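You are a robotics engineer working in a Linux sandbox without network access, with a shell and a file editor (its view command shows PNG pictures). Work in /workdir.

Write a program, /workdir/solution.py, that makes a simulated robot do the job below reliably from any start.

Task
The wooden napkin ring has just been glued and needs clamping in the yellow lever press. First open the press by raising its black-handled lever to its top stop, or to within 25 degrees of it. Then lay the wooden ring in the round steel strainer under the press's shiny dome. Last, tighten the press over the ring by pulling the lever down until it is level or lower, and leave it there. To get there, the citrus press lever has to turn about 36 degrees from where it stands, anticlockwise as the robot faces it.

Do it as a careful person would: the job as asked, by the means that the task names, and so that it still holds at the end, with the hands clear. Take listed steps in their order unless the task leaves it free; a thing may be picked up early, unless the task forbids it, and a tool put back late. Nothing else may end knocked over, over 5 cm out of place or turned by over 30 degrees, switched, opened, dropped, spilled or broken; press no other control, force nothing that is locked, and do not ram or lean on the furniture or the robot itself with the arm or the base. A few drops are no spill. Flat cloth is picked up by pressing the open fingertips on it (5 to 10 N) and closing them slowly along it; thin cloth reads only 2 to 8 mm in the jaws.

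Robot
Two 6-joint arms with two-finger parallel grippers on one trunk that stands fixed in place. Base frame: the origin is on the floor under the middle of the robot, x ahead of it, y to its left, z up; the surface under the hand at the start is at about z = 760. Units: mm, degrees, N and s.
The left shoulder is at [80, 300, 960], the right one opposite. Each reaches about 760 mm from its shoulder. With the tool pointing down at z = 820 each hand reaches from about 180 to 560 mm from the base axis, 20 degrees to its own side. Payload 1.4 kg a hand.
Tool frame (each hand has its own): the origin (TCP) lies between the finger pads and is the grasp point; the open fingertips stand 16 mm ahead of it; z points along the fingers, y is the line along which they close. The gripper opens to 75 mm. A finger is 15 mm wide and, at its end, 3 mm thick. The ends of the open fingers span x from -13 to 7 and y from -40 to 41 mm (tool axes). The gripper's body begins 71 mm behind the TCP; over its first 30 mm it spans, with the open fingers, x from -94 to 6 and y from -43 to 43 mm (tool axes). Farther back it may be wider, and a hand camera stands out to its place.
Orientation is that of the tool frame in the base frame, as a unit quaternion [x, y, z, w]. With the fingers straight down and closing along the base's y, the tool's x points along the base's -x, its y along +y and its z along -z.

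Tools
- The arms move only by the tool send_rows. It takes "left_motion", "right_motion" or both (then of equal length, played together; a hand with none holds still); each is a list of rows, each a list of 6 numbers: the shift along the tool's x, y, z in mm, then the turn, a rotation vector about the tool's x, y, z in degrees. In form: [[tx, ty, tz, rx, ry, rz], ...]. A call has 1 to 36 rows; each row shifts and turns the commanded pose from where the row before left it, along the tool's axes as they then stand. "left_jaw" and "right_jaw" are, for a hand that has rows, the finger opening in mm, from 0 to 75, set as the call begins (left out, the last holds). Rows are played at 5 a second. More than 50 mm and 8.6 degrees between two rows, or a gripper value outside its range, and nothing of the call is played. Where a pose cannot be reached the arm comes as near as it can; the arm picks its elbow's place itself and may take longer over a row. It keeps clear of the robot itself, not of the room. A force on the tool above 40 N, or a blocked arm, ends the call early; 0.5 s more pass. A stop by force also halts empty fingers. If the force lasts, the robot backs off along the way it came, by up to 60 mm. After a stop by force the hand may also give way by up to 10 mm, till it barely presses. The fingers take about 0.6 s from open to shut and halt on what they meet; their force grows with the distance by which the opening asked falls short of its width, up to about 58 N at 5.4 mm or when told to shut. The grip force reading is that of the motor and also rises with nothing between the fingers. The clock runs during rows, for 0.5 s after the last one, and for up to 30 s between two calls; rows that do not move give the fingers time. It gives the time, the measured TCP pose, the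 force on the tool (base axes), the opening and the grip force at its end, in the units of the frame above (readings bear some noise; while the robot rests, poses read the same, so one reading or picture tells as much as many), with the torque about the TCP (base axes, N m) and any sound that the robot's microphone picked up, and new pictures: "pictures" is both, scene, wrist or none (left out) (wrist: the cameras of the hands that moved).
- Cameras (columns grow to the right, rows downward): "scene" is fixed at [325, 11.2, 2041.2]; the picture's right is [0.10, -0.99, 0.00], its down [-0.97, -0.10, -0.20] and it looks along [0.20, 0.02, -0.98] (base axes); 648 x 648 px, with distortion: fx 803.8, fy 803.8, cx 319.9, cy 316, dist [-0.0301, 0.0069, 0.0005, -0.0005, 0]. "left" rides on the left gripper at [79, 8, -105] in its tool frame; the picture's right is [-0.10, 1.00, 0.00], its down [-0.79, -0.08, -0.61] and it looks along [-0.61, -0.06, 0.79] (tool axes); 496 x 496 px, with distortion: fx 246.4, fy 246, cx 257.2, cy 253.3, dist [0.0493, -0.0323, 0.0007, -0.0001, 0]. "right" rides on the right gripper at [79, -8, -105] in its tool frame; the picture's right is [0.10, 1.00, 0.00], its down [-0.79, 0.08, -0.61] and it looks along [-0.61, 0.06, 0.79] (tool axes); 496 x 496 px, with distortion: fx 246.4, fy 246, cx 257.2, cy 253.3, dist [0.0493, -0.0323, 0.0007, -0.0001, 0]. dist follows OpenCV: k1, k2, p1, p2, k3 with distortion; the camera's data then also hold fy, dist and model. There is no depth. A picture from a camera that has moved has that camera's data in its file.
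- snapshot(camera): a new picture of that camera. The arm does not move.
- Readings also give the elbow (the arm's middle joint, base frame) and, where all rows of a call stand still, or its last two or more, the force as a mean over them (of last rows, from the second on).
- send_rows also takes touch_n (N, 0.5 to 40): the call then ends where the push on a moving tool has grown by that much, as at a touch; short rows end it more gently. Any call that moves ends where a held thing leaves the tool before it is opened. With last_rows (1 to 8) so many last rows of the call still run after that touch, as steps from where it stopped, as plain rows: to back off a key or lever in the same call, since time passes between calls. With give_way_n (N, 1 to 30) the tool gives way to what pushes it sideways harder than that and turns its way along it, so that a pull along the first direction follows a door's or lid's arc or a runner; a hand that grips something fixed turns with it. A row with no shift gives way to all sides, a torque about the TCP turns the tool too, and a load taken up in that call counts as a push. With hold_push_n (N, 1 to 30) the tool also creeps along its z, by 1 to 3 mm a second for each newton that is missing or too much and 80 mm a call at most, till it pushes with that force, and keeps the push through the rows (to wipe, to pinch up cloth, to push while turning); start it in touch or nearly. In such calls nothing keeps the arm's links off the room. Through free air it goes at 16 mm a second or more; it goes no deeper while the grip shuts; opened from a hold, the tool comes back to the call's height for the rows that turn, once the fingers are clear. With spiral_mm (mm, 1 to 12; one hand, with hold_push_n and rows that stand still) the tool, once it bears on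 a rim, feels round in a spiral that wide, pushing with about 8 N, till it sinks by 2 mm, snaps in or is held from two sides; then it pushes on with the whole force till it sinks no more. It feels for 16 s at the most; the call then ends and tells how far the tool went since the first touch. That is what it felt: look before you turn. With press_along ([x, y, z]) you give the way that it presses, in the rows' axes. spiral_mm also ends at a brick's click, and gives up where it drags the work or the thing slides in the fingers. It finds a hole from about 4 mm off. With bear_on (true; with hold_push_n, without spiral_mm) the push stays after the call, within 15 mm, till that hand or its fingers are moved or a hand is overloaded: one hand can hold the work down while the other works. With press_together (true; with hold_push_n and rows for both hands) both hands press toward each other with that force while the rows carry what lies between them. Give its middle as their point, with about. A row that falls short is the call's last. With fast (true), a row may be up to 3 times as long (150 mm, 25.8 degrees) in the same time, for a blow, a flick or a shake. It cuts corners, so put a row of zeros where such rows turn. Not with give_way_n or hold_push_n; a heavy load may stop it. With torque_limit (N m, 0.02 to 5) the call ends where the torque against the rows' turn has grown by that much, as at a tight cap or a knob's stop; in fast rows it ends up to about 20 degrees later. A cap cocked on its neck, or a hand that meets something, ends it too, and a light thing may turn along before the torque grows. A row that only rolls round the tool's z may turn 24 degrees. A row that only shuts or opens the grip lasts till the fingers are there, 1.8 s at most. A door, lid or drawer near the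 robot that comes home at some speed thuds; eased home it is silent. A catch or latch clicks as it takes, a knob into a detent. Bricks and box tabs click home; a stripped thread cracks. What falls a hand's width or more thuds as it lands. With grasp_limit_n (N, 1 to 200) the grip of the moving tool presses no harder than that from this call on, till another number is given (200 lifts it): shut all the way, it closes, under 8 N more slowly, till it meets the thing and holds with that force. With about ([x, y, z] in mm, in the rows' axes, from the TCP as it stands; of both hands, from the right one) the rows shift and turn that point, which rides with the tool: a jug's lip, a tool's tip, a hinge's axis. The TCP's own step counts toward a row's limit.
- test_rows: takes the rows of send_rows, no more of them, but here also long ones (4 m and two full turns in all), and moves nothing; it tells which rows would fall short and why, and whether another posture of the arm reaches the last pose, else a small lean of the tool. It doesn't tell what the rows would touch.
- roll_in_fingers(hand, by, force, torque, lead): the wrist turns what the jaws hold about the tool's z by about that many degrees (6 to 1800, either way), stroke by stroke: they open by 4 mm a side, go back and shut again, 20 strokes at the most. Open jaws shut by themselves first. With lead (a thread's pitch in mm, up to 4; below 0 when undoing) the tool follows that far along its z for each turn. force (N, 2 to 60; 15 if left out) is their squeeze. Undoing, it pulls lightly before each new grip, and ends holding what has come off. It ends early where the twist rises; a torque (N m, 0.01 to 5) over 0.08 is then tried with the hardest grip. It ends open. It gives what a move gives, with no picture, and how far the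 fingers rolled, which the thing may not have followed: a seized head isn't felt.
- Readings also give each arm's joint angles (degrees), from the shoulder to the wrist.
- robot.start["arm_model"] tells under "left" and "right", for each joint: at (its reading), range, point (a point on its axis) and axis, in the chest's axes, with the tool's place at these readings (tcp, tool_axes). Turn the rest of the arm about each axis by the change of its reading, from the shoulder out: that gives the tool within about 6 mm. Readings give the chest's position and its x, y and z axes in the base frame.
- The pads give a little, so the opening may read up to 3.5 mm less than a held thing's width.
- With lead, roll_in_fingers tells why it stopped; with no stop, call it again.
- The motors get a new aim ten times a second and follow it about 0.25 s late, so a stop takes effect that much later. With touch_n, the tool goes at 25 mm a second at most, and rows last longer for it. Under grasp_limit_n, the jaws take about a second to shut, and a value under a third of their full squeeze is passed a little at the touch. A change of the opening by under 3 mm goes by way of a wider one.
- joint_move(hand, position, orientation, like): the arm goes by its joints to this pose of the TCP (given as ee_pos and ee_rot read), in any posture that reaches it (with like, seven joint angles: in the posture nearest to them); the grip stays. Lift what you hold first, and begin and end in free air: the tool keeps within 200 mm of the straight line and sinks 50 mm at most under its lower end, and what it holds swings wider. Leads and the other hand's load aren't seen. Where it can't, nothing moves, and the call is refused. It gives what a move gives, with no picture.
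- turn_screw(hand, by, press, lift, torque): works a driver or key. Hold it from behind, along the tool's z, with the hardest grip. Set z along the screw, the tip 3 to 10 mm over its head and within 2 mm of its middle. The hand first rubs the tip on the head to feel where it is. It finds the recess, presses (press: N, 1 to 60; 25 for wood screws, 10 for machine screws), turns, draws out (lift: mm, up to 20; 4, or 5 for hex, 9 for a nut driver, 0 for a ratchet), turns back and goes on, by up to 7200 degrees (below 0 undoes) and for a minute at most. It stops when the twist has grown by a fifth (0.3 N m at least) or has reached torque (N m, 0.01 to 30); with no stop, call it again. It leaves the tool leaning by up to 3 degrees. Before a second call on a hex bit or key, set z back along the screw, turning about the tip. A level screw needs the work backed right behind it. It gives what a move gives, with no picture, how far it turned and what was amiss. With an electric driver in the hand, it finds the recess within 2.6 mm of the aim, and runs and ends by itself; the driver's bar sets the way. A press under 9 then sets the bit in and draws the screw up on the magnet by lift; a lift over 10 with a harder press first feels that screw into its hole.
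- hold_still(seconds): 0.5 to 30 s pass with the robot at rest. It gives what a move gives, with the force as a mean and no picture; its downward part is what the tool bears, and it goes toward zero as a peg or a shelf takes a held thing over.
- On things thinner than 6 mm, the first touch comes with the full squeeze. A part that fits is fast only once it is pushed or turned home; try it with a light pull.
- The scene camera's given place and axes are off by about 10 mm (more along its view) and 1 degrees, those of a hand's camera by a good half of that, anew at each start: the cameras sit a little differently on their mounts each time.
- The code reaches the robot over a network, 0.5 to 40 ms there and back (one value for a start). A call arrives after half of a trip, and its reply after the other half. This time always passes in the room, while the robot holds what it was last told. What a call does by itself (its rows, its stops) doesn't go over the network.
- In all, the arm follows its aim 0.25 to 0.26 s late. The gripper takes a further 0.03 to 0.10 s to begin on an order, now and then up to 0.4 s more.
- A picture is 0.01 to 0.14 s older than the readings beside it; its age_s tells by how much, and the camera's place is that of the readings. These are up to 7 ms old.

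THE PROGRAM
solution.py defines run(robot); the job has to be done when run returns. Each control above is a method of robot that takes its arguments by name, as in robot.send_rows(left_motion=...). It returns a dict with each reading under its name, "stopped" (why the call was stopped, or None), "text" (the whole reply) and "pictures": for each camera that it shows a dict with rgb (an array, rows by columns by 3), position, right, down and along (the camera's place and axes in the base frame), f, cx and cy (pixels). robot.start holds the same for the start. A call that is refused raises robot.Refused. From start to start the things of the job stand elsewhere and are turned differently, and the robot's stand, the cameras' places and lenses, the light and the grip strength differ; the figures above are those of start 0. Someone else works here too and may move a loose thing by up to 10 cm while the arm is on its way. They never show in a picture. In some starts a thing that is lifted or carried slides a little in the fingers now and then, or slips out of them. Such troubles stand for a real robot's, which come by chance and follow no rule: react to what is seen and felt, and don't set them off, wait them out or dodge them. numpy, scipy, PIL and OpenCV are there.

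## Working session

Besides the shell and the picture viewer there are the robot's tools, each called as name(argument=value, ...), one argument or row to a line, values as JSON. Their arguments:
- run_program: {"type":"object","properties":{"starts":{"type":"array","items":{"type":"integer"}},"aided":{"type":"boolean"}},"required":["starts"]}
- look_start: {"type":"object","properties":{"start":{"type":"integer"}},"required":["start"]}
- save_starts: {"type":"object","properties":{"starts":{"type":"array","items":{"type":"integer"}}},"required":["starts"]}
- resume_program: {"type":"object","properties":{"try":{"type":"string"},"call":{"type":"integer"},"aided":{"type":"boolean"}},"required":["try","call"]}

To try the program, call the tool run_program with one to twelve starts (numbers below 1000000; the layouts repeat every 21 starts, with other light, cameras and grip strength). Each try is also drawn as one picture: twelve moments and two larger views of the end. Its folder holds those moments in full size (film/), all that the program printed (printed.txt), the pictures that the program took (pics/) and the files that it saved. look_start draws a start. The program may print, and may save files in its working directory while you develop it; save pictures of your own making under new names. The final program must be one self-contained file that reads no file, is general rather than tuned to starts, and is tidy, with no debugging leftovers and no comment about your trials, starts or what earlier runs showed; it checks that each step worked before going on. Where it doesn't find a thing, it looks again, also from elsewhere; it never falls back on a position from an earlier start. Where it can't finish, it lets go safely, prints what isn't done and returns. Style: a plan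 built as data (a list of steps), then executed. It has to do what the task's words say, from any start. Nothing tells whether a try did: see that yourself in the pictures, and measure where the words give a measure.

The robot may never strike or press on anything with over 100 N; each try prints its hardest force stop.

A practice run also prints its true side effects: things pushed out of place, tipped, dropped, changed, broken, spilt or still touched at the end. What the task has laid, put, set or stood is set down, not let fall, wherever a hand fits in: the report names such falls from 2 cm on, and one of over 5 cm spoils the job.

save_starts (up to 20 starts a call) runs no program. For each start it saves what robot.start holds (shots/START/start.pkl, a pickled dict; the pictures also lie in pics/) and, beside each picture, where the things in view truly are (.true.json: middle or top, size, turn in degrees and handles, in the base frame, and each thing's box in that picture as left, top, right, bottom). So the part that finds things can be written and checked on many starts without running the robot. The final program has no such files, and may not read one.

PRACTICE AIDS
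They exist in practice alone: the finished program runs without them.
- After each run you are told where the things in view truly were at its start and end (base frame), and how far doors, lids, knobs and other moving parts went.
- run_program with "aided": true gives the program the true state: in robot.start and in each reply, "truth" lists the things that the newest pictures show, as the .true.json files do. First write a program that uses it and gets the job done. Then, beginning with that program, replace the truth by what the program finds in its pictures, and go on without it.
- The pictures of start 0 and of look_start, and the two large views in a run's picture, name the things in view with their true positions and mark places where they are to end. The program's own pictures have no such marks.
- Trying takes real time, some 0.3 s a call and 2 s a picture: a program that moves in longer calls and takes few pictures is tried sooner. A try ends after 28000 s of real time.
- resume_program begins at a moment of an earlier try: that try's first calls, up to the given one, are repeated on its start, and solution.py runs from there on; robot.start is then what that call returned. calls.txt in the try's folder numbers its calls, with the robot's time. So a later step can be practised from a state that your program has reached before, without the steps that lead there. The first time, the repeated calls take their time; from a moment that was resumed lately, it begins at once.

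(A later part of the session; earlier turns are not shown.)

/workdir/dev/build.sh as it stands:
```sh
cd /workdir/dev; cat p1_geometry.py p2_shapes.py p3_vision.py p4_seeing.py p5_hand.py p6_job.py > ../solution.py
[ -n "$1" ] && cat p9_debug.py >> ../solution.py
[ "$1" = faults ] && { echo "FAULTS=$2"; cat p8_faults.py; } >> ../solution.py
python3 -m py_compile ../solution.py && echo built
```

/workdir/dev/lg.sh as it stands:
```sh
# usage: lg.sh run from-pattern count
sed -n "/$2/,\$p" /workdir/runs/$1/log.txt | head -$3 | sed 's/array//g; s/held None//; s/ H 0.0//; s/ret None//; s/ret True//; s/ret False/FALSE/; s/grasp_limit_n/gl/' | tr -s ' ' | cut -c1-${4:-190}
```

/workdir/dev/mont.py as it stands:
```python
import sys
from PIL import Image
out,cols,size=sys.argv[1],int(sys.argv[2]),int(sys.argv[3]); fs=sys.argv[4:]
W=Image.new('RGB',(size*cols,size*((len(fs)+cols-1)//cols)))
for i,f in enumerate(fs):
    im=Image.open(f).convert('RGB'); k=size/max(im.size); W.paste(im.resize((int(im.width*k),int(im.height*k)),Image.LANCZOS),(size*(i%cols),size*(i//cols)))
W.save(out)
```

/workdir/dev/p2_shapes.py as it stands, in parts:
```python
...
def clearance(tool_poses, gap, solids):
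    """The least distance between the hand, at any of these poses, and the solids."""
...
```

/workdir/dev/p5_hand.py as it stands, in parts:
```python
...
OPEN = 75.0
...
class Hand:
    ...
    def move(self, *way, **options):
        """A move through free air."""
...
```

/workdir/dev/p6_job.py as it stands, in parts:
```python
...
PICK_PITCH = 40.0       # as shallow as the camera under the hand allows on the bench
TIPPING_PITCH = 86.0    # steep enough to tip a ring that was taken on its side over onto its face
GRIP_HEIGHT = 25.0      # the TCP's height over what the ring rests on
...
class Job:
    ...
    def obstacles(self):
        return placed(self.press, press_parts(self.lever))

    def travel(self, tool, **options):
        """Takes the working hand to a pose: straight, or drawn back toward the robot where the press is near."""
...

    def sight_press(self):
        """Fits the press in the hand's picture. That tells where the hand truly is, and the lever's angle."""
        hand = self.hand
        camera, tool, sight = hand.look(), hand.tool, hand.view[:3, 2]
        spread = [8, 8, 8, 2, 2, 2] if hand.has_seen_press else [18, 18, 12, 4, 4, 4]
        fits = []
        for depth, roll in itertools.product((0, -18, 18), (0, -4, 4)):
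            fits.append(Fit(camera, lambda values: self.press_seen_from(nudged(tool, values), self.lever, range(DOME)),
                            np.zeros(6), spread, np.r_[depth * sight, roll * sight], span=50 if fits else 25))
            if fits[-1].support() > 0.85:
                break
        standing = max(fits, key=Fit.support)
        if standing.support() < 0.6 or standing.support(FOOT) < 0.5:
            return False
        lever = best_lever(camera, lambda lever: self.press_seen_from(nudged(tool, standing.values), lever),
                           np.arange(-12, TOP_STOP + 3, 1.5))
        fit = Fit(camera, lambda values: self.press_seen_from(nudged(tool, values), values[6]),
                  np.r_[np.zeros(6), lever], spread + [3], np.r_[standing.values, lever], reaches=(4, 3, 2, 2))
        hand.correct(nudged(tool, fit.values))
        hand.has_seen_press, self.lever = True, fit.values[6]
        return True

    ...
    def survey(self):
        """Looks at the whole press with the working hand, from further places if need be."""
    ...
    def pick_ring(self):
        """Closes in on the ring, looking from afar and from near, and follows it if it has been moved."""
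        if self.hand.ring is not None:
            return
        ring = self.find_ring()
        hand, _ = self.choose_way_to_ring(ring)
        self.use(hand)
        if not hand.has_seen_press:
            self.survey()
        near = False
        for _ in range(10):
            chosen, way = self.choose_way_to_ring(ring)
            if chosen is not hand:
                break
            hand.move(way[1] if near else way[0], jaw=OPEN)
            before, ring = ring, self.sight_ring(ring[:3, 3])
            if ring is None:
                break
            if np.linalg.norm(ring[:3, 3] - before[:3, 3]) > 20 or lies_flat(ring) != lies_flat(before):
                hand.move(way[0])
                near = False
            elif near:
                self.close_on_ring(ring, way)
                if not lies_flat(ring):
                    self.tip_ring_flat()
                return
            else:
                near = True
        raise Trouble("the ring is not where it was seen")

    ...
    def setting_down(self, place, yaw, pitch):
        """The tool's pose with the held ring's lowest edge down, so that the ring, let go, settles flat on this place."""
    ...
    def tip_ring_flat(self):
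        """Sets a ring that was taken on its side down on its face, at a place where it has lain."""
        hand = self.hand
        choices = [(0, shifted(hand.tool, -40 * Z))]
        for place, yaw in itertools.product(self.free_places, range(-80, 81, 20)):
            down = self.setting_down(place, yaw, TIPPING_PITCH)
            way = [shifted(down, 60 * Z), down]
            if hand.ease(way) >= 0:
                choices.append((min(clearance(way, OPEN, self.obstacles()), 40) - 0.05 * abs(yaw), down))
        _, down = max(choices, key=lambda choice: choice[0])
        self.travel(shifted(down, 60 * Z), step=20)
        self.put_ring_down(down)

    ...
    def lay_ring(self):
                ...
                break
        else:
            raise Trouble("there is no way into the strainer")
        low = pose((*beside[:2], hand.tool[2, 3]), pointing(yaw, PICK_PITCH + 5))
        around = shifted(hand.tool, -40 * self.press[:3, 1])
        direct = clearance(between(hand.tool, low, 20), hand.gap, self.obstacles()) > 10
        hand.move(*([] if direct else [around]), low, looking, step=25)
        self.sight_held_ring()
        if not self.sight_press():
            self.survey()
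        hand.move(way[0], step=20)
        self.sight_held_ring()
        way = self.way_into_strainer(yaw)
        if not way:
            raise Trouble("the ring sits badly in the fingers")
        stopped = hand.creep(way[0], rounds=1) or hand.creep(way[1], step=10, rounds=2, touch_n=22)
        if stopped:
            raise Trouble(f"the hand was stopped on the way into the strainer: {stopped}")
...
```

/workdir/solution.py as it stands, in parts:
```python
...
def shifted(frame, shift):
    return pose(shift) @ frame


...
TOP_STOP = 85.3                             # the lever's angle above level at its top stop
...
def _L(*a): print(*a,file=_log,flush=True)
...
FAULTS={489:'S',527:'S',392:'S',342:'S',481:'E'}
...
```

```bash
cd /workdir/dev && bash lg.sh 019_start9 DROP 48 130 | grep -v "^ >" | cut -c1-120 | sed -n 7,40p; python3 mont.py /workdir/m.png 3 400 ../runs/019_start9/fit11.jpg $(ls ../runs/019_start9/pics/*scene.png | tail -3 | head -1) $(ls ../runs/019_start9/film/* | tail -4 | head -1); ls ../runs/019_start9/pics | tr '\n' ' '
```

```text
56 find_ring r t96.4 n 13 [ 247.9 -416.1 1021. ] lag [-2. 1.9 5.4] 0.6 F [ 0.4 1.5 -0.2] gap 75.0 el 124.9 {'right_jaw':
58 pick_ring r t102.1 n 20 [399.1 123.6 900.9] lag [-1.8 -0.9 2.3] 0.4 F [-5.5 -7. -1.6] gap 75.0 el 70.9 {'right_jaw': 
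59 sight_ring r t102.8 n 1 [399. 123.6 901.1] lag [-1.9 -0.9 2.5] 0.4 F [-3.8 -5.1 -0.2] gap 75.0 el 70.9 
61 back_off r t105.5 n 3 [398.9 123.8 901.1] lag [-2. -0.7 2.5] 0.4 F [-3. -4.1 -1.2] gap 75.0 el 70.9 {'gl': 25, 'right
62 back_off r t107.8 n 9 [370. 83.6 971.8] lag [-1.1 3.5 -6.9] 0.4 F [3.4 4.4 1.6] gap 75.0 el 75.5 
63 back_off r t112.0 n 18 [ 247.6 -419.6 1013.4] lag [-2.3 -1.6 -2.2] 0.8 F [ 0.5 2.6 -2.1] gap 75.0 el 126.3 {'right_ja
65 find_ring r t114.2 n 1 [ 249.2 -421.9 1019.5] lag [-0.8 -1.9 -0.5] 0.8 F [-0.6 2.6 -3.1] gap 75.0 el 124.6 {'right_ja
67 survey r t118.8 n 13 [ 386.4 -100.4 1138.9] lag [-0.9 -1. -1.1] 0.6 F [-2.2 -1.6 -2.3] gap 75.0 el 73.9 
68 sight_press r t119.6 n 1 [ 386.4 -100.4 1138.9] lag [-0.9 -1. -1.1] 0.6 F [-1.5 -0.5 -1.3] gap 75.0 el 73.8 
70 pick_ring r t122.8 n 11 [402.2 107.1 888.3] lag [-7.6 -7.9 -9.9] 2.5 F [-3.4 -4.6 -1.9] gap 75.0 el 71.3 {'right_jaw'
71 sight_ring r t123.5 n 1 [402.7 107.7 888.9] lag [-7.1 -7.3 -9.3] 2.3 F [-1.2 -3.5 -2. ] gap 75.0 el 71.3 
73 pick_ring r t125.5 n 1 [405.9 112.6 895.8] lag [-3.9 -2.4 -5.5] 1.0 F [-5.5 -5.1 -2.3] gap 75.0 el 70.0 
74 back_off r t127.1 n 3 [406.2 112.5 895.9] lag [-3.6 -2.5 -5.4] 1.0 F [-2.6 -2. -1.8] gap 75.0 el 70.0 {'gl': 25, 'rig
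75 back_off r t129.4 n 9 [388.8 67.8 967.9] lag [-0.2 2.8 -6.5] 0.6 F [4.3 4.7 0.5] gap 75.0 el 72.8 
76 back_off r t133.3 n 17 [ 247.6 -418.1 1018.5] lag [-2.7 0.4 0.2] 0.8 F [ 0.3 2. -1.4] gap 75.0 el 125.5 {'right_jaw':
78 find_ring r t135.4 n 1 [ 248.6 -419.7 1020.6] lag [-1.4 0.3 0.6] 1.0 F [ 0. 2.4 -3.9] gap 75.0 el 124.5 {'right_jaw':
80 back_off r t137.0 n 3 [ 248.6 -419.7 1020.7] lag [-1.4 0.3 0.7] 1.0 F [-0.3 2.8 -3.2] gap 75.0 el 124.5 {'gl': 25, 'r
81 back_off r t137.7 n 1 [ 248.6 -419.7 1020.7] lag [-1.4 0.3 0.7] 1.0 F [ 0.5 2.4 -1.5] gap 75.0 el 124.5 {'right_jaw':
83 find_ring r t139.9 n 1 [ 248.6 -419.8 1020.9] lag [-1.4 0.2 0.9] 0.9 F [ 0.4 2.6 -2.5] gap 75.0 el 124.5 {'right_jaw'
85 back_off r t141.6 n 3 [ 248.6 -419.8 1021. ] lag [-1.4 0.2 1. ] 0.9 F [-0.4 2.1 -2.2] gap 75.0 el 124.5 {'gl': 25, 'r
86 back_off r t142.3 n 1 [ 248.6 -419.8 1021. ] lag [-1.4 0.2 1. ] 0.9 F [ 0.2 1.8 -2.3] gap 75.0 el 124.5 {'right_jaw':
88 find_ring r t144.4 n 1 [ 248.6 -419.9 1021.2] lag [-1.4 0.1 1.2] 0.9 F [-0.5 1.4 -2.8] gap 75.0 el 124.4 {'right_jaw'
91 back_off r t147.3 n 3 [ 248.6 -420. 1021.3] lag [-1.4 0. 1.3] 0.9 F [ 0. 1.7 -2.4] gap 75.0 el 124.4 {'gl': 25, 'righ
92 back_off r t148.1 n 1 [ 248.6 -420. 1021.3] lag [-1.4 0. 1.3] 0.9 F [ 0. 1.9 -2.5] gap 75.0 el 124.4 {'right_jaw': 75
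94 find_ring r t150.2 n 1 [ 248.6 -420. 1021.5] lag [-1.4 0. 1.5] 0.9 F [ 0.4 1.8 -2.7] gap 75.0 el 124.4 {'right_jaw': 
96 back_off r t151.8 n 3 [ 248.7 -420. 1021.5] lag [-1.3 0. 1.5] 0.9 F [-0.4 1.9 -1.7] gap 75.0 el 124.4 {'gl': 25, 'rig
97 back_off r t152.6 n 1 [ 248.7 -420.1 1021.6] lag [-1.3 -0.1 1.6] 0.9 F [ 0. 2.2 -1.4] gap 75.0 el 124.4 {'right_jaw':
99 back_off r t155.2 n 3 [ 248.7 -420.1 1021.7] lag [-1.3 -0.1 1.7] 0.9 F [-0.1 2.2 -2. ] gap 75.0 el 124.3 {'gl': 25, '
100 back_off r t155.9 n 1 [ 248.7 -420.1 1021.7] lag [-1.3 -0.1 1.7] 0.9 F [-0.3 1.7 -1.8] gap 75.0 el 124.3 {'right_jaw
000_left.json 000_left.png 000_right.json 000_right.png 000_scene.json 000_scene.png 003_scene.json 003_scene.png 008_left.json 008_left.png 012_left.json 012_left.png 031_left.json 031_left.png 034_scene.json 034_scene.png 039_right.json 039_right.png 042_right.json 042_right.png 046_right.json 046_right.png 055_right.json 055_right.png 066_scene.json 066_scene.png 070_right.json 070_right.png 072_right.json 072_right.png 074_scene.json 074_scene.png 078_right.json 078_right.png 083_scene.json 083_scene.png 085_scene.json 085_scene.png 088_right.json 088_right.png 092_right.json 092_right.png 098_scene.json 098_scene.png 100_scene.json 100_scene.png 103_scene.json 103_scene.png 105_scene.json 105_scene.png 108_scene.json 108_scene.png 110_scene.json 110_scene.png 111_scene.json 111_scene.png 114_scene.json 114_scene.png 116_scene.json 116_scene.png 119_scene.json 119_scene.png 
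```

View /workdir/m.png

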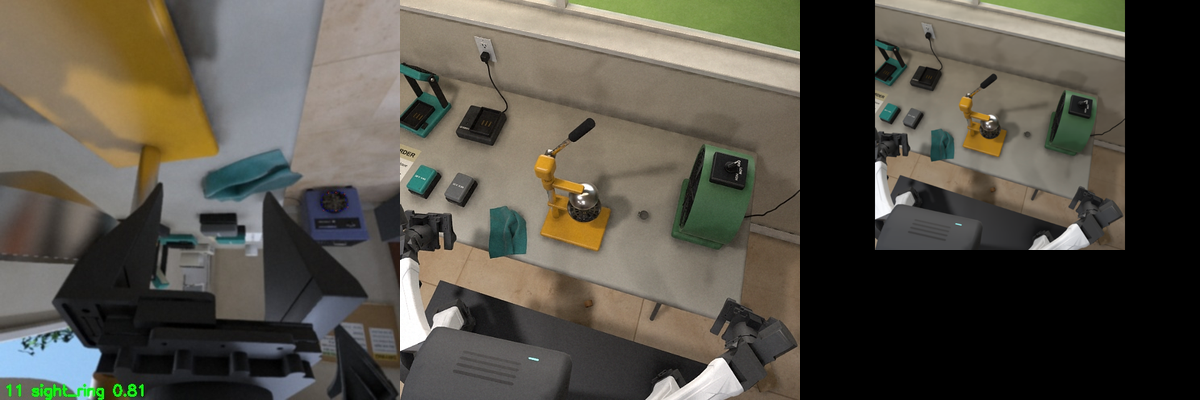

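```bash
cd /workdir/dev && python3 - <<'EOF'
s=open('p6_job.py').read()
s=s.replace("            hand.move(way[1] if near else way[0], jaw=OPEN)\n","            if near:\n                hand.move(way[1])\n            else:\n                self.travel(way[0], jaw=OPEN)\n")
s=s.replace("TIPPING_PITCH = 86.0    # steep enough to tip a ring that was taken on its side over onto its face","TIPPING = (100, 88)     # pitches steep enough to tip a ring that was taken on its side over onto its face")
s=s.replace('''        for place, yaw in itertools.product(self.free_places, range(-80, 81, 20)):
            down = self.setting_down(place, yaw, TIPPING_PITCH)
''','''        for place, yaw, pitch in itertools.product(self.free_places, range(-75, 76, 25), TIPPING):
            down = self.setting_down(place + 2 * Z, yaw, pitch)
''')
s=s.replace('''                choices.append((min(clearance(way, OPEN, self.obstacles()), 40) - 0.05 * abs(yaw), down))
''','''                choices.append((min(clearance(way, OPEN, self.obstacles()), 0.4 * pitch) - 0.03 * abs(yaw), down))
''')
open('p6_job.py','w').write(s)
EOF
bash build.sh debug
```

```text
built
```

run_program(
  starts=[100003,250011,777001,31415,2718,505050,86421,999002],
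)

```text
start 100003: the program ran to its end; ended at 159 s after 107 calls; force stops 0; side effects: none; picture: runs/020_start100003/film.png
truly, at the start (base frame, mm): citrus press lever middle [540.0, -106.0, 1202.0], turned to 46.3 degrees (shut 0.0, open 100.0); napkin ring middle [466.0, -259.0, 774.0], turned 35.0 degrees; press strainer top [500.0, -115.0, 906.0], turned 0.0 degrees; shop towel middle [457.0, 223.0, 769.0], its own corners [[499.0, 244.0, 761.0], [517.0, 325.0, 762.0], [345.0, 251.0, 748.0], [394.0, 132.0, 762.0]], 60% lying open; hose clamp middle [600.0, -307.0, 766.0], turned 90.0 degrees; gray battery pack middle [550.0, 450.0, 789.0], turned -95.0 degrees; citrus press middle [500.0, -80.0, 952.0], turned 0.0 degrees; press cup middle [500.0, -86.0, 1001.0], slid to 51.0 (shut 0.0, open 110.0); teal battery pack middle [540.0, 600.0, 789.0], turned -95.0 degrees; fan rotor middle [720.0, -420.0, 935.0], turned to 0.0 degrees (shut 0.0, open 360.0); axial fan middle [720.0, -430.0, 930.0], turned -180.0 degrees; axial fan dial middle [720.0, -430.0, 1109.0], turned to 0.0 degrees (shut 0.0, open 90.0)
truly, at the end (base frame, mm): citrus press lever middle [540.0, -135.0, 1116.0], turned to 87.4 degrees (shut 0.0, open 100.0); napkin ring middle [495.0, -126.0, 920.0], turned 64.0 degrees; press strainer top [500.0, -115.0, 906.0], turned 0.0 degrees; gray battery pack middle [550.0, 450.0, 789.0], turned -95.0 degrees; shop towel middle [457.0, 223.0, 769.0], its own corners [[499.0, 244.0, 761.0], [517.0, 325.0, 762.0], [345.0, 251.0, 748.0], [394.0, 132.0, 762.0]], 60% lying open; press cup middle [500.0, -86.0, 956.0], slid to 96.1 (shut 0.0, open 110.0); teal battery pack middle [540.0, 600.0, 789.0], turned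 -95.0 degrees; hose clamp middle [600.0, -307.0, 766.0], turned 90.0 degrees
truly, parts that move: citrus press lever turns from 0 (shut) to 100 (open) degrees: 46.3 at the start, -0 to 87.5 on the way, 87.4 at the end; press cup slides from 0 (shut) to 110 (open) mm: 51 at the start, -0 to 96.2 on the way, 96.1 at the end; fan rotor turns from 0 (shut) to 360 (open) degrees: 0 at the start, 0 to 0 on the way, 0 at the end; axial fan dial turns from 0 (shut) to 90 (open) degrees: 0 at the start, 0 to 0 on the way, 0 at the end
done: move the hands out of the way
done: find the press
done: raise the lever to its top stop
done: pick up the ring
trouble with 'lay the ring in the strainer': the ring sits badly in the fingers
not yet: lay the ring in the strainer
done: pick up the ring
done: lay the ring in the strainer
done: pull the lever down to level or lower
done: move the hands clear

start 250011: the program ran to its end; ended at 150 s after 98 calls; force stops 0; side effects: none; picture: runs/020_start250011/film.png
truly, at the start (base frame, mm): citrus press lever middle [572.0, 124.0, 1202.0], turned to 46.3 degrees (shut 0.0, open 100.0); napkin ring middle [393.0, -90.0, 774.0], turned 32.0 degrees; press strainer top [532.0, 115.0, 906.0], turned 0.0 degrees; shop towel middle [457.0, 373.0, 769.0], its own corners [[499.0, 394.0, 761.0], [517.0, 475.0, 762.0], [345.0, 401.0, 748.0], [394.0, 282.0, 762.0]], 60% lying open; citrus press middle [532.0, 150.0, 952.0], turned 0.0 degrees; press cup middle [532.0, 144.0, 1001.0], slid to 51.0 (shut 0.0, open 110.0); axial fan middle [720.0, -280.0, 930.0], turned -180.0 degrees; fan rotor middle [720.0, -270.0, 935.0], turned to 0.0 degrees (shut 0.0, open 360.0); hose clamp middle [632.0, -77.0,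 766.0], turned 90.0 degrees; gray battery pack middle [550.0, 600.0, 789.0], turned -95.0 degrees; axial fan dial middle [720.0, -280.0, 1109.0], turned to 0.0 degrees (shut 0.0, open 90.0)
truly, at the end (base frame, mm): citrus press lever middle [572.0, 95.0, 1116.0], turned to 87.4 degrees (shut 0.0, open 100.0); napkin ring middle [527.0, 107.0, 920.0], turned 58.0 degrees; shop towel middle [457.0, 373.0, 769.0], its own corners [[499.0, 394.0, 761.0], [517.0, 475.0, 762.0], [345.0, 401.0, 748.0], [394.0, 282.0, 762.0]], 60% lying open; press cup middle [532.0, 144.0, 956.0], slid to 96.1 (shut 0.0, open 110.0); citrus press middle [532.0, 150.0, 952.0], turned 0.0 degrees; gray battery pack middle [550.0, 600.0, 789.0], turned -95.0 degrees
truly, parts that move: citrus press lever turns from 0 (shut) to 100 (open) degrees: 46.3 at the start, -0 to 87.4 on the way, 87.4 at the end; press cup slides from 0 (shut) to 110 (open) mm: 51 at the start, -0 to 96.2 on the way, 96.1 at the end; fan rotor turns from 0 (shut) to 360 (open) degrees: 0 at the start, 0 to 0 on the way, 0 at the end; axial fan dial turns from 0 (shut) to 90 (open) degrees: 0 at the start, 0 to 0 on the way, 0 at the end
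done: move the hands out of the way
done: find the press
done: raise the lever to its top stop
done: pick up the ring
done: lay the ring in the strainer
done: pull the lever down to level or lower
done: move the hands clear

start 777001: the program ran to its end; ended at 140 s after 94 calls; force stops 0; side effects: none; picture: runs/020_start777001/film.png
truly, at the start (base frame, mm): citrus press lever middle [540.0, -106.0, 1202.0], turned to 46.3 degrees (shut 0.0, open 100.0); napkin ring middle [466.0, -259.0, 774.0], turned 35.0 degrees; press strainer top [500.0, -115.0, 906.0], turned 0.0 degrees; shop towel middle [457.0, 223.0, 769.0], its own corners [[499.0, 244.0, 761.0], [517.0, 325.0, 762.0], [345.0, 251.0, 748.0], [394.0, 132.0, 762.0]], 60% lying open; hose clamp middle [600.0, -307.0, 766.0], turned 90.0 degrees; gray battery pack middle [550.0, 450.0, 789.0], turned -95.0 degrees; citrus press middle [500.0, -80.0, 952.0], turned 0.0 degrees; press cup middle [500.0, -86.0, 1001.0], slid to 51.0 (shut 0.0, open 110.0); teal battery pack middle [540.0, 600.0, 789.0], turned -95.0 degrees; fan rotor middle [720.0, -420.0, 935.0], turned to 0.0 degrees (shut 0.0, open 360.0); axial fan middle [720.0, -430.0, 930.0], turned -180.0 degrees; axial fan dial middle [720.0, -430.0, 1109.0], turned to 0.0 degrees (shut 0.0, open 90.0)
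truly, at the end (base frame, mm): citrus press lever middle [540.0, -135.0, 1116.0], turned to 87.4 degrees (shut 0.0, open 100.0); napkin ring middle [498.0, -122.0, 920.0], turned 56.0 degrees; press strainer top [500.0, -115.0, 906.0], turned 0.0 degrees; gray battery pack middle [550.0, 450.0, 789.0], turned -95.0 degrees; shop towel middle [457.0, 223.0, 769.0], its own corners [[499.0, 244.0, 761.0], [517.0, 325.0, 762.0], [345.0, 251.0, 748.0], [394.0, 132.0, 762.0]], 60% lying open; teal battery pack middle [540.0, 600.0, 789.0], turned -95.0 degrees; press cup middle [500.0, -86.0, 956.0], slid to 96.1 (shut 0.0, open 110.0)
truly, parts that move: citrus press lever turns from 0 (shut) to 100 (open) degrees: 46.3 at the start, -0 to 87.5 on the way, 87.4 at the end; press cup slides from 0 (shut) to 110 (open) mm: 51 at the start, -0 to 96.2 on the way, 96.1 at the end; fan rotor turns from 0 (shut) to 360 (open) degrees: 0 at the start, 0 to 0 on the way, 0 at the end; axial fan dial turns from 0 (shut) to 90 (open) degrees: 0 at the start, 0 to 0 on the way, 0 at the end
done: move the hands out of the way
done: find the press
done: raise the lever to its top stop
done: pick up the ring
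done: lay the ring in the strainer
done: pull the lever down to level or lower
done: move the hands clear

start 31415: the program ran to its end; ended at 157 s after 109 calls; force stops 0; side effects: none; picture: runs/020_start31415/film.png
truly, at the start (base frame, mm): citrus press lever middle [590.0, -56.0, 1202.0], turned to 46.3 degrees (shut 0.0, open 100.0); napkin ring middle [457.0, -305.0, 774.0], turned -13.0 degrees; press strainer top [550.0, -65.0, 906.0], turned 0.0 degrees; shop towel middle [507.0, 273.0, 769.0], its own corners [[549.0, 294.0, 761.0], [567.0, 375.0, 762.0], [395.0, 301.0, 748.0], [444.0, 182.0, 762.0]], 60% lying open; hose clamp middle [650.0, -257.0, 766.0], turned 90.0 degrees; gray battery pack middle [600.0, 500.0, 789.0], turned -95.0 degrees; press cup middle [550.0, -36.0, 1001.0], slid to 51.0 (shut 0.0, open 110.0); citrus press middle [550.0, -30.0, 952.0], turned 0.0 degrees; axial fan middle [770.0, -380.0, 930.0], turned -180.0 degrees; fan rotor middle [770.0, -370.0, 935.0], turned to 0.0 degrees (shut 0.0, open 360.0); teal battery pack middle [590.0, 650.0, 789.0], turned -95.0 degrees; axial fan dial middle [770.0, -380.0, 1109.0], turned to 0.0 degrees (shut 0.0, open 90.0)
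truly, at the end (base frame, mm): citrus press lever middle [590.0, -85.0, 1116.0], turned to 87.4 degrees (shut 0.0, open 100.0); napkin ring middle [544.0, -77.0, 920.0], turned 12.0 degrees; press strainer top [550.0, -65.0, 906.0], turned 0.0 degrees; shop towel middle [507.0, 273.0, 769.0], its own corners [[549.0, 294.0, 761.0], [567.0, 375.0, 762.0], [395.0, 301.0, 748.0], [444.0, 182.0, 762.0]], 60% lying open; gray battery pack middle [600.0, 500.0, 789.0], turned -95.0 degrees
truly, parts that move: citrus press lever turns from 0 (shut) to 100 (open) degrees: 46.3 at the start, -0 to 87.4 on the way, 87.4 at the end; press cup slides from 0 (shut) to 110 (open) mm: 51 at the start, -0 to 96.2 on the way, 96.1 at the end; fan rotor turns from 0 (shut) to 360 (open) degrees: 0 at the start, 0 to 0 on the way, 0 at the end; axial fan dial turns from 0 (shut) to 90 (open) degrees: 0 at the start, 0 to 0 on the way, 0 at the end
done: move the hands out of the way
done: find the press
done: raise the lever to its top stop
done: pick up the ring
trouble with 'lay the ring in the strainer': the ring sits badly in the fingers
not yet: lay the ring in the strainer
done: pick up the ring
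done: lay the ring in the strainer
done: pull the lever down to level or lower
done: move the hands clear

start 2718: the program ran to its end; ended at 150 s after 99 calls; force stops 0; side effects: none; picture: runs/020_start2718/film.png
truly, at the start (base frame, mm): citrus press lever middle [547.0, 74.0, 1202.0], turned to 46.3 degrees (shut 0.0, open 100.0); napkin ring middle [342.0, -59.0, 774.0], turned 82.0 degrees; press strainer top [507.0, 65.0, 906.0], turned 0.0 degrees; shop towel middle [407.0, 323.0, 769.0], its own corners [[449.0, 344.0, 761.0], [467.0, 425.0, 762.0], [295.0, 351.0, 748.0], [344.0, 232.0, 762.0]], 60% lying open; citrus press middle [507.0, 100.0, 952.0], turned 0.0 degrees; press cup middle [507.0, 94.0, 1001.0], slid to 51.0 (shut 0.0, open 110.0); axial fan middle [670.0, -330.0, 930.0], turned -180.0 degrees; gray battery pack middle [500.0, 550.0, 789.0], turned -95.0 degrees; hose clamp middle [607.0, -127.0, 766.0], turned 90.0 degrees; axial fan dial middle [670.0, -330.0, 1109.0], turned to 0.0 degrees (shut 0.0, open 90.0); teal battery pack middle [490.0, 700.0, 789.0], turned -95.0 degrees
truly, at the end (base frame, mm): citrus press lever middle [547.0, 45.0, 1116.0], turned to 87.4 degrees (shut 0.0, open 100.0); napkin ring middle [505.0, 53.0, 920.0], turned 109.0 degrees; press strainer top [507.0, 65.0, 906.0], turned 0.0 degrees; shop towel middle [407.0, 323.0, 769.0], its own corners [[449.0, 344.0, 761.0], [467.0, 425.0, 762.0], [295.0, 351.0, 748.0], [344.0, 232.0, 762.0]], 60% lying open; gray battery pack middle [500.0, 550.0, 789.0], turned -95.0 degrees; press cup middle [507.0, 94.0, 956.0], slid to 96.1 (shut 0.0, open 110.0); teal battery pack middle [490.0, 700.0, 789.0], turned -95.0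 degrees; citrus press middle [507.0, 100.0, 952.0], turned 0.0 degrees; axial fan dial middle [670.0, -330.0, 1109.0], turned to 0.0 degrees (shut 0.0, open 90.0); fan rotor middle [670.0, -320.0, 935.0], turned to 0.0 degrees (shut 0.0, open 360.0); axial fan middle [670.0, -330.0, 930.0], turned -180.0 degrees
truly, parts that move: citrus press lever turns from 0 (shut) to 100 (open) degrees: 46.3 at the start, -0 to 87.4 on the way, 87.4 at the end; press cup slides from 0 (shut) to 110 (open) mm: 51 at the start, -0 to 96.2 on the way, 96.1 at the end; axial fan dial turns from 0 (shut) to 90 (open) degrees: 0 at the start, 0 to 0 on the way, 0 at the end; fan rotor turns from 0 (shut) to 360 (open) degrees: 0 at the start, 0 to 0 on the way, 0 at the end
done: move the hands out of the way
done: find the press
done: raise the lever to its top stop
done: pick up the ring
done: lay the ring in the strainer
done: pull the lever down to level or lower
done: move the hands clear

start 505050: the program ran to its end; ended at 153 s after 101 calls; force stops 0; side effects: none; picture: runs/020_start505050/film.png
truly, at the start (base frame, mm): citrus press lever middle [597.0, 24.0, 1202.0], turned to 46.3 degrees (shut 0.0, open 100.0); napkin ring middle [489.0, -201.0, 774.0], turned 70.0 degrees; shop towel middle [457.0, 273.0, 769.0], its own corners [[499.0, 294.0, 761.0], [517.0, 375.0, 762.0], [345.0, 301.0, 748.0], [394.0, 182.0, 762.0]], 60% lying open; gray battery pack middle [550.0, 500.0, 789.0], turned -95.0 degrees; citrus press middle [557.0, 50.0, 952.0], turned 0.0 degrees; hose clamp middle [657.0, -177.0, 766.0], turned 90.0 degrees; press cup middle [557.0, 44.0, 1001.0], slid to 51.0 (shut 0.0, open 110.0); fan rotor middle [720.0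, -370.0, 935.0], turned to 0.0 degrees (shut 0.0, open 360.0); axial fan middle [720.0, -380.0, 930.0], turned -180.0 degrees; teal battery pack middle [540.0, 650.0, 789.0], turned -95.0 degrees; axial fan dial middle [720.0, -380.0, 1109.0], turned to 0.0 degrees (shut 0.0, open 90.0)
truly, at the end (base frame, mm): citrus press lever middle [597.0, -5.0, 1116.0], turned to 87.4 degrees (shut 0.0, open 100.0); napkin ring middle [558.0, 4.0, 920.0], turned 94.0 degrees; press strainer top [557.0, 15.0, 906.0], turned 0.0 degrees; shop towel middle [457.0, 273.0, 769.0], its own corners [[499.0, 294.0, 761.0], [517.0, 375.0, 762.0], [345.0, 301.0, 748.0], [394.0, 182.0, 762.0]], 60% lying open; gray battery pack middle [550.0, 500.0, 789.0], turned -95.0 degrees
truly, parts that move: citrus press lever turns from 0 (shut) to 100 (open) degrees: 46.3 at the start, -0 to 87.4 on the way, 87.4 at the end; press cup slides from 0 (shut) to 110 (open) mm: 51 at the start, -0 to 96.2 on the way, 96.1 at the end; fan rotor turns from 0 (shut) to 360 (open) degrees: 0 at the start, 0 to 0 on the way, 0 at the end; axial fan dial turns from 0 (shut) to 90 (open) degrees: 0 at the start, 0 to 0 on the way, 0 at the end
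done: move the hands out of the way
done: find the press
done: raise the lever to its top stop
done: pick up the ring
done: lay the ring in the strainer
done: pull the lever down to level or lower
done: move the hands clear

start 86421: the program ran to its end; ended at 149 s after 97 calls; force stops 0; side effects: none; picture: runs/020_start86421/film.png
truly, at the start (base frame, mm): citrus press lever middle [572.0, 124.0, 1202.0], turned to 46.3 degrees (shut 0.0, open 100.0); napkin ring middle [393.0, -90.0, 774.0], turned 32.0 degrees; press strainer top [532.0, 115.0, 906.0], turned 0.0 degrees; shop towel middle [457.0, 373.0, 769.0], its own corners [[499.0, 394.0, 761.0], [517.0, 475.0, 762.0], [345.0, 401.0, 748.0], [394.0, 282.0, 762.0]], 60% lying open; citrus press middle [532.0, 150.0, 952.0], turned 0.0 degrees; press cup middle [532.0, 144.0, 1001.0], slid to 51.0 (shut 0.0, open 110.0); axial fan middle [720.0, -280.0, 930.0], turned -180.0 degrees; fan rotor middle [720.0, -270.0, 935.0], turned to 0.0 degrees (shut 0.0, open 360.0); hose clamp middle [632.0, -77.0, 766.0], turned 90.0 degrees; gray battery pack middle [550.0, 600.0, 789.0], turned -95.0 degrees; axial fan dial middle [720.0, -280.0, 1109.0], turned to 0.0 degrees (shut 0.0, open 90.0)
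truly, at the end (base frame, mm): citrus press lever middle [572.0, 95.0, 1116.0], turned to 87.4 degrees (shut 0.0, open 100.0); napkin ring middle [524.0, 109.0, 920.0], turned 63.0 degrees; shop towel middle [457.0, 373.0, 769.0], its own corners [[499.0, 394.0, 761.0], [517.0, 475.0, 762.0], [345.0, 401.0, 748.0], [394.0, 282.0, 762.0]], 60% lying open; press cup middle [532.0, 144.0, 956.0], slid to 96.1 (shut 0.0, open 110.0); citrus press middle [532.0, 150.0, 952.0], turned 0.0 degrees; gray battery pack middle [550.0, 600.0, 789.0], turned -95.0 degrees
truly, parts that move: citrus press lever turns from 0 (shut) to 100 (open) degrees: 46.3 at the start, -0 to 87.5 on the way, 87.4 at the end; press cup slides from 0 (shut) to 110 (open) mm: 51 at the start, -0 to 96.2 on the way, 96.1 at the end; fan rotor turns from 0 (shut) to 360 (open) degrees: 0 at the start, 0 to 0 on the way, 0 at the end; axial fan dial turns from 0 (shut) to 90 (open) degrees: 0 at the start, 0 to 0 on the way, 0 at the end
done: move the hands out of the way
done: find the press
done: raise the lever to its top stop
done: pick up the ring
done: lay the ring in the strainer
done: pull the lever down to level or lower
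done: move the hands clear

start 999002: the program ran to its end; ended at 157 s after 98 calls; force stops 0; side effects: none; picture: runs/020_start999002/film.png
truly, at the start (base frame, mm): citrus press lever middle [532.0, -26.0, 1202.0], turned to 46.3 degrees (shut 0.0, open 100.0); napkin ring middle [457.0, -159.0, 774.0], turned -140.0 degrees; shop towel middle [507.0, 223.0, 769.0], its own corners [[549.0, 244.0, 761.0], [567.0, 325.0, 762.0], [395.0, 251.0, 748.0], [444.0, 132.0, 762.0]], 60% lying open; hose clamp middle [592.0, -227.0, 766.0], turned 90.0 degrees; gray battery pack middle [600.0, 450.0, 789.0], turned -95.0 degrees; citrus press middle [492.0, 0.0, 952.0], turned 0.0 degrees; press cup middle [492.0, -6.0, 1001.0], slid to 51.0 (shut 0.0, open 110.0); teal battery pack middle [590.0, 600.0, 789.0], turned -95.0 degrees; fan rotor middle [770.0, -420.0, 935.0], turned to 0.0 degrees (shut 0.0, open 360.0); axial fan middle [770.0, -430.0, 930.0], turned -180.0 degrees
truly, at the end (base frame, mm): citrus press lever middle [532.0, -55.0, 1116.0], turned to 87.4 degrees (shut 0.0, open 100.0); napkin ring middle [495.0, -37.0, 920.0], turned -116.0 degrees; press strainer top [492.0, -35.0, 906.0], turned 0.0 degrees; shop towel middle [507.0, 223.0, 769.0], its own corners [[549.0, 244.0, 761.0], [567.0, 325.0, 762.0], [395.0, 251.0, 748.0], [444.0, 132.0, 762.0]], 60% lying open; gray battery pack middle [600.0, 450.0, 789.0], turned -95.0 degrees
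truly, parts that move: citrus press lever turns from 0 (shut) to 100 (open) degrees: 46.3 at the start, -0 to 87.4 on the way, 87.4 at the end; press cup slides from 0 (shut) to 110 (open) mm: 51 at the start, -0 to 96.2 on the way, 96.1 at the end; fan rotor turns from 0 (shut) to 360 (open) degrees: 0 at the start, 0 to 0 on the way, 0 at the end; axial fan dial turns from 0 (shut) to 90 (open) degrees: 0 at the start, 0 to 0 on the way, 0 at the end
done: move the hands out of the way
done: find the press
done: raise the lever to its top stop
done: pick up the ring
done: lay the ring in the strainer
done: pull the lever down to level or lower
done: move the hands clear
```

```bash
cd /workdir/dev; cp ../solution.py solution_v4_debug.py; for s in 100003 31415; do grep "sight_held_ring\|sight_press" ../runs/020_start$s/log.txt | grep "^  >" | sed 's/array//g; s/H 0.0//; s/skew.*lever/lever/; s/ret None//' | tr -s ' ' | cut -c1-150 | sed -n 3,14p; echo; done; for s in 250011 777001 2718 505050 86421 999002; do grep "> .*sight_held_ring" ../runs/020_start$s/log.txt | sed 's/array//g; s/.*sup \([0-9.]*\).*held/\1/' | tr -s ' ' | tr '\n' '|'; echo; done
```

```text
 > 6 sight_held_ring right sup 0.92 n 3 off [-7.4 8.4 4.5] lever 85.9 held (([6.7, 0.5, 6.5]), 42.5)
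 > 7 sight_held_ring right sup 0.83 n 3 off [-7.4 8.4 4.5] lever 85.9 held (([6.9, 0.3, 7.3]), 39.6)
 > 8 sight_press right sup 0.93 n 2 off [-8.3 7.2 1.8] lever -9.2 ret True held (([6.9, 0.3, 7.3]), 39.6)
 > 9 sight_held_ring right sup 0.91 n 3 off [-8.3 7.2 1.8] lever -9.2 held (([6.5, 0.7, 7.4]), 40.1)
 > 10 sight_held_ring right sup 0.92 n 3 off [0. 0. 0.] lever 85.9 held (([7.5, 0.1, 6.1]), 40.8)
 > 11 sight_held_ring right sup 0.84 n 3 off [0. 0. 0.] lever 85.9 held (([7.7, 0.1, 6.1]), 41.6)
 > 12 sight_press right sup 0.98 n 2 off [-20.2 10.8 1.3] lever 85.3 ret True held (([7.7, 0.1, 6.1]), 41.6)
 > 13 sight_held_ring right sup 0.87 n 3 off [-20.2 10.8 1.3] lever 85.3 held (([7.1, 0.8, 7. ]), 41.8)
 > 14 sight_held_ring right sup 0.91 n 3 off [-20.2 10.8 1.3] lever 85.3 held (([7.3, 0.8, 7.3]), 40.5)
 > 15 sight_press right sup 0.96 n 2 H 1.0 off [-20.9 10.4 2.6] lever 85.6 ret True held None
 > 16 sight_press right sup 0.94 n 2 H 1.0 off [-21.2 9.3 2.7] lever 85.6 ret True held None
 > 18 sight_press right sup 0.93 n 2 H 0.93 off [-21.3 7.4 2.2] lever -1.4 ret True held None

 > 6 sight_held_ring right sup 0.92 n 3 off [-29.1 -5.8 6.4] lever 85.9 held (([ 5.1, -0.4, 6.1]), 40.4)
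 > 7 sight_held_ring right sup 0.86 n 3 off [-29.1 -5.8 6.4] lever 85.9 held (([ 7.2, -0.1, 4.3]), 38.2)
 > 8 sight_press right sup 0.88 n 2 off [-24.8 -7.3 3.3] lever -12.0 ret True held (([ 7.2, -0.1, 4.3]), 38.2)
 > 9 sight_held_ring right sup 0.87 n 3 off [-24.8 -7.3 3.3] lever -12.0 held (([5.8, 0.3, 5.2]), 40.0)
 > 10 sight_held_ring right sup 0.88 n 3 off [0. 0. 0.] lever 86.4 held (([ 7.6, -0.1, 2.6]), 39.6)
 > 11 sight_held_ring right sup 0.79 n 3 off [0. 0. 0.] lever 86.4 held (([ 7. , -0.4, 3.4]), 39.9)
 > 12 sight_press right sup 0.87 n 2 off [-23.3 -7.3 3. ] lever 85.0 ret True held (([ 7. , -0.4, 3.4]), 39.9)
 > 13 sight_held_ring right sup 0.89 n 3 off [-23.3 -7.3 3. ] lever 85.0 held (([6.6, 0.2, 4.1]), 40.0)
 > 14 sight_held_ring right sup 0.86 n 3 off [-23.3 -7.3 3. ] lever 85.0 held (([ 5.1, -0.2, 6.5]), 41.1)
 > 15 sight_press right sup 0.83 n 2 H 0.5 off [-27.1 -8.7 5.3] lever 86.1 ret True held None
 > 16 sight_press right sup 0.84 n 2 H 0.5 off [-28.1 -9.6 5.4] lever 86.0 ret True held None
 > 18 sight_press right sup 0.73 n 2 H 0.53 off [-27.1 -4.5 -0.6] lever -2.6 ret True held None

0.88 (([4.8, 0.2, 9.2]), 38.4)|0.81 (([5.5, 0.3, 7.3]), 40.2)|0.88 (([ 6.4, -0.2, 7.7]), 37.1)|0.77 (([ 5.6, -0.5, 7.9]), 38.3)|
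0.88 (([7.1, 0.4, 4.7]), 39.6)|0.83 (([6.9, 0.4, 4.9]), 40.4)|0.92 (([ 8.3, -0.3, 2.9]), 37.3)|0.88 (([8. , 0. , 2.6]), 38.4)|
0.91 (([5.3, 0.1, 8.1]), 39.5)|0.8 (([ 8.7, -0.7, 4. ]), 36.2)|0.8 (([6.1, 0.7, 5.7]), 42.0)|0.84 (([5.1, 0.6, 7.4]), 41.9)|
0.9 (([6.2, 0.3, 5.9]), 39.9)|0.95 (([6.9, 0.4, 5.5]), 39.7)|0.92 (([4.8, 0.2, 8.3]), 41.4)|0.94 (([5.6, 0.4, 7.4]), 39.2)|
0.96 (([ 5.5, -0.2, 9.2]), 39.9)|0.9 (([ 6.3, -0.1, 7.9]), 39.6)|0.87 (([ 7. , -0.3, 6.5]), 38.8)|0.84 (([ 7.7, -0.1, 5.2]), 37.7)|
0.82 (([ 8.6, -0.2, 7.7]), 42.2)|0.92 (([10.2, -0.6, 4.9]), 40.7)|0.83 (([8.5, 0. , 7.7]), 42.3)|0.93 (([ 8.8, -0.1, 7. ]), 41.5)|
```

```bash
cd /workdir/dev && python3 - <<'EOF'
import glob,re,collections
bad=0;n=0;H0=0;sup=[]
for f in sorted(glob.glob('../runs/01[0-9]_*/log.txt')+glob.glob('../runs/020_*/log.txt')):
    last='';prev=None
    for l in open(f):
        m=re.match(r'\d+ (\w+) ',l)
        if m and m[1]!='sight_press': last=m[1]
        if '> ' in l and 'sight_press' in l:
            lv=float(re.search(r'lever (-?[\d.]+)',l)[1]); H=re.search(r' H ([\d.]+)',l); ok='ret True' in l
            if last=='survey':
                n+=1; sup.append(float(re.search(r'sup ([\d.]+)',l)[1]))
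                if H and float(H[1])==0: H0+=1
                if not ok or min(abs(lv-39),abs(lv-85.3),abs(lv+2))>3: print(f[8:-8],last,l[2:60].strip(),lv,ok)
            elif min(abs(lv-85.3),99)>3 or not ok: print('   close',f[8:-8],last,lv,ok)
print(n,H0,sorted(sup)[:12])
EOF
```

```text
   close 010_start11 lay_ring 84.8 False
   close 010_start11 lay_ring 86.3 False
   close 010_start12 lay_ring 85.4 False
   close 010_start4 lay_ring 87.5 False
   close 010_start5 lay_ring 86.4 False
   close 010_start6 lay_ring 86.9 False
   close 010_start7 lay_ring 71.2 True
   close 010_start7 lay_ring 86.5 False
   close 010_start8 lay_ring 86.3 False
   close 010_start9 lay_ring 87.3 False
   close 011_start13 sight_held_ring 88.6 True
011_start14 survey > 15 sight_press right sup 0.56 n 9 H 0.0 off [-40.7  -9.1 13.0 False
011_start14 survey > 16 sight_press right sup 0.53 n 9 H 0.0 off [-40.7  -9.1 13.0 False
011_start14 survey > 17 sight_press right sup 0.57 n 9 H 0.0 off [-40.7  -9.1 13.0 False
013_start35 survey > 3 sight_press left sup 0.84 n 2 H 0.74 off [ 1.8 -3.2 -5 34.7 True
013_start35 survey > 4 sight_press left sup 0.84 n 2 H 0.79 off [ 0.9 -3.8 -5 34.7 True
013_start35 survey > 6 sight_press left sup 0.84 n 2 H 0.79 off [ 1.3 -3.4 -5 34.4 True
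013_start35 survey > 7 sight_press left sup 0.84 n 2 H 0.76 off [ 1.1 -3.8 -5 34.4 True
013_start35 survey > 9 sight_press left sup 0.85 n 2 H 0.87 off [ 1.1 -4.  -5 33.5 True
013_start35 survey > 10 sight_press left sup 0.84 n 2 H 0.84 off [ 0.6 -4.2 - 33.5 True
013_start35 survey > 12 sight_press left sup 0.85 n 2 H 0.79 off [ 0.9 -3.7 - 33.1 True
014_start35 survey > 3 sight_press left sup 0.68 n 10 H 0.0 off [-10.7   4.6 80.3 True
014_start56 survey > 3 sight_press left sup 0.73 n 10 H 0.0 off [-6.7  0.9 -4 81.0 True
016_start2 survey > 15 sight_press left sup 0.8 n 2 H 0.0 off [-17.3  14.9 81.5 True
019_start2 survey > 8 sight_press right sup 0.74 n 2 H 0.0 off [-12.6   4.5 82.0 True
019_start2 survey > 11 sight_press right sup 0.8 n 2 H 0.0 off [-12.5   4.3 80.2 True
   close 019_start2 sight_held_ring 88.4 True
   close 020_start100003 sight_held_ring -9.2 True
   close 020_start31415 sight_held_ring -12.0 True
345 142 [0.53, 0.56, 0.57, 0.68, 0.72, 0.73, 0.73, 0.73, 0.74, 0.74, 0.76, 0.77]
```

```bash
cd /workdir/dev && python3 - <<'EOF'
s=open('p6_job.py').read()
s=s.replace('''    def sight_press(self):
        """Fits the press in the hand's picture. That tells where the hand truly is, and the lever's angle."""''','''    def sight_press(self, doubt=100):
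        """Fits the press in the hand's picture. That tells where the hand truly is, and the lever's angle,
        which is sought within doubt degrees of the known one."""''')
s=s.replace('''                           np.arange(-12, TOP_STOP + 3, 1.5))''','''                           np.arange(max(-12, self.lever - doubt), min(TOP_STOP + 3, self.lever + doubt), 1.5))''')
s=s.replace("        if not self.sight_press():\n            self.survey()","        if not self.sight_press(doubt=8):\n            self.survey()")
open('p6_job.py','w').write(s)
EOF
cat > p7_moves.py <<'EOF'

# ---- development: pretend that things were moved
_mv=dict(n=collections.Counter())
def _kind(s):
    T=s.robot.start['truth']; T=T if isinstance(T,list) else T['things']
    x=[t for t in T if t['name']=='napkin ring'][0]['centre'][0]
    return FAULTS[min(FAULTS,key=lambda a:abs(a-x))]
def _hook(name):
    f=getattr(Job,name)
    def g(s,*a,**k):
        r=f(s,*a,**k); _mv['n'][name]+=1
        for when,count,what,d in _kind(s):
            if when==name and count==_mv['n'][name]:
                print('MOVED',when,count,what,d); _L('  > MOVED',when,count,what,d)
                if what=='ring': r=r if r is None else shifted(r,(-d[0],-d[1],0))
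                else: s.press=shifted(s.press,(-d[0],-d[1],0))
        return r
    setattr(Job,name,g)
for _m in ('find_ring','sight_ring','find_press','survey','sight_handle','sight_held_ring'): _hook(_m)
EOF
sed -i 's|^python3 -m py_compile|[ "$1" = moves ] \&\& { echo "FAULTS=$2"; cat p7_moves.py; } >> ../solution.py\npython3 -m py_compile|' build.sh
bash build.sh moves "{489:[('find_press',1,'press',(50,-80)),('find_ring',1,'ring',(60,-75))],466:[('survey',1,'press',(-60,-70)),('sight_ring',1,'ring',(-50,80))],527:[('sight_handle',1,'press',(30,60)),('sight_ring',2,'ring',(40,40))],393:[('survey',1,'press',(20,45)),('sight_ring',2,'ring',(-20,25)),('sight_held_ring',1,'press',(-30,-70))]}"
```

```text
built
```

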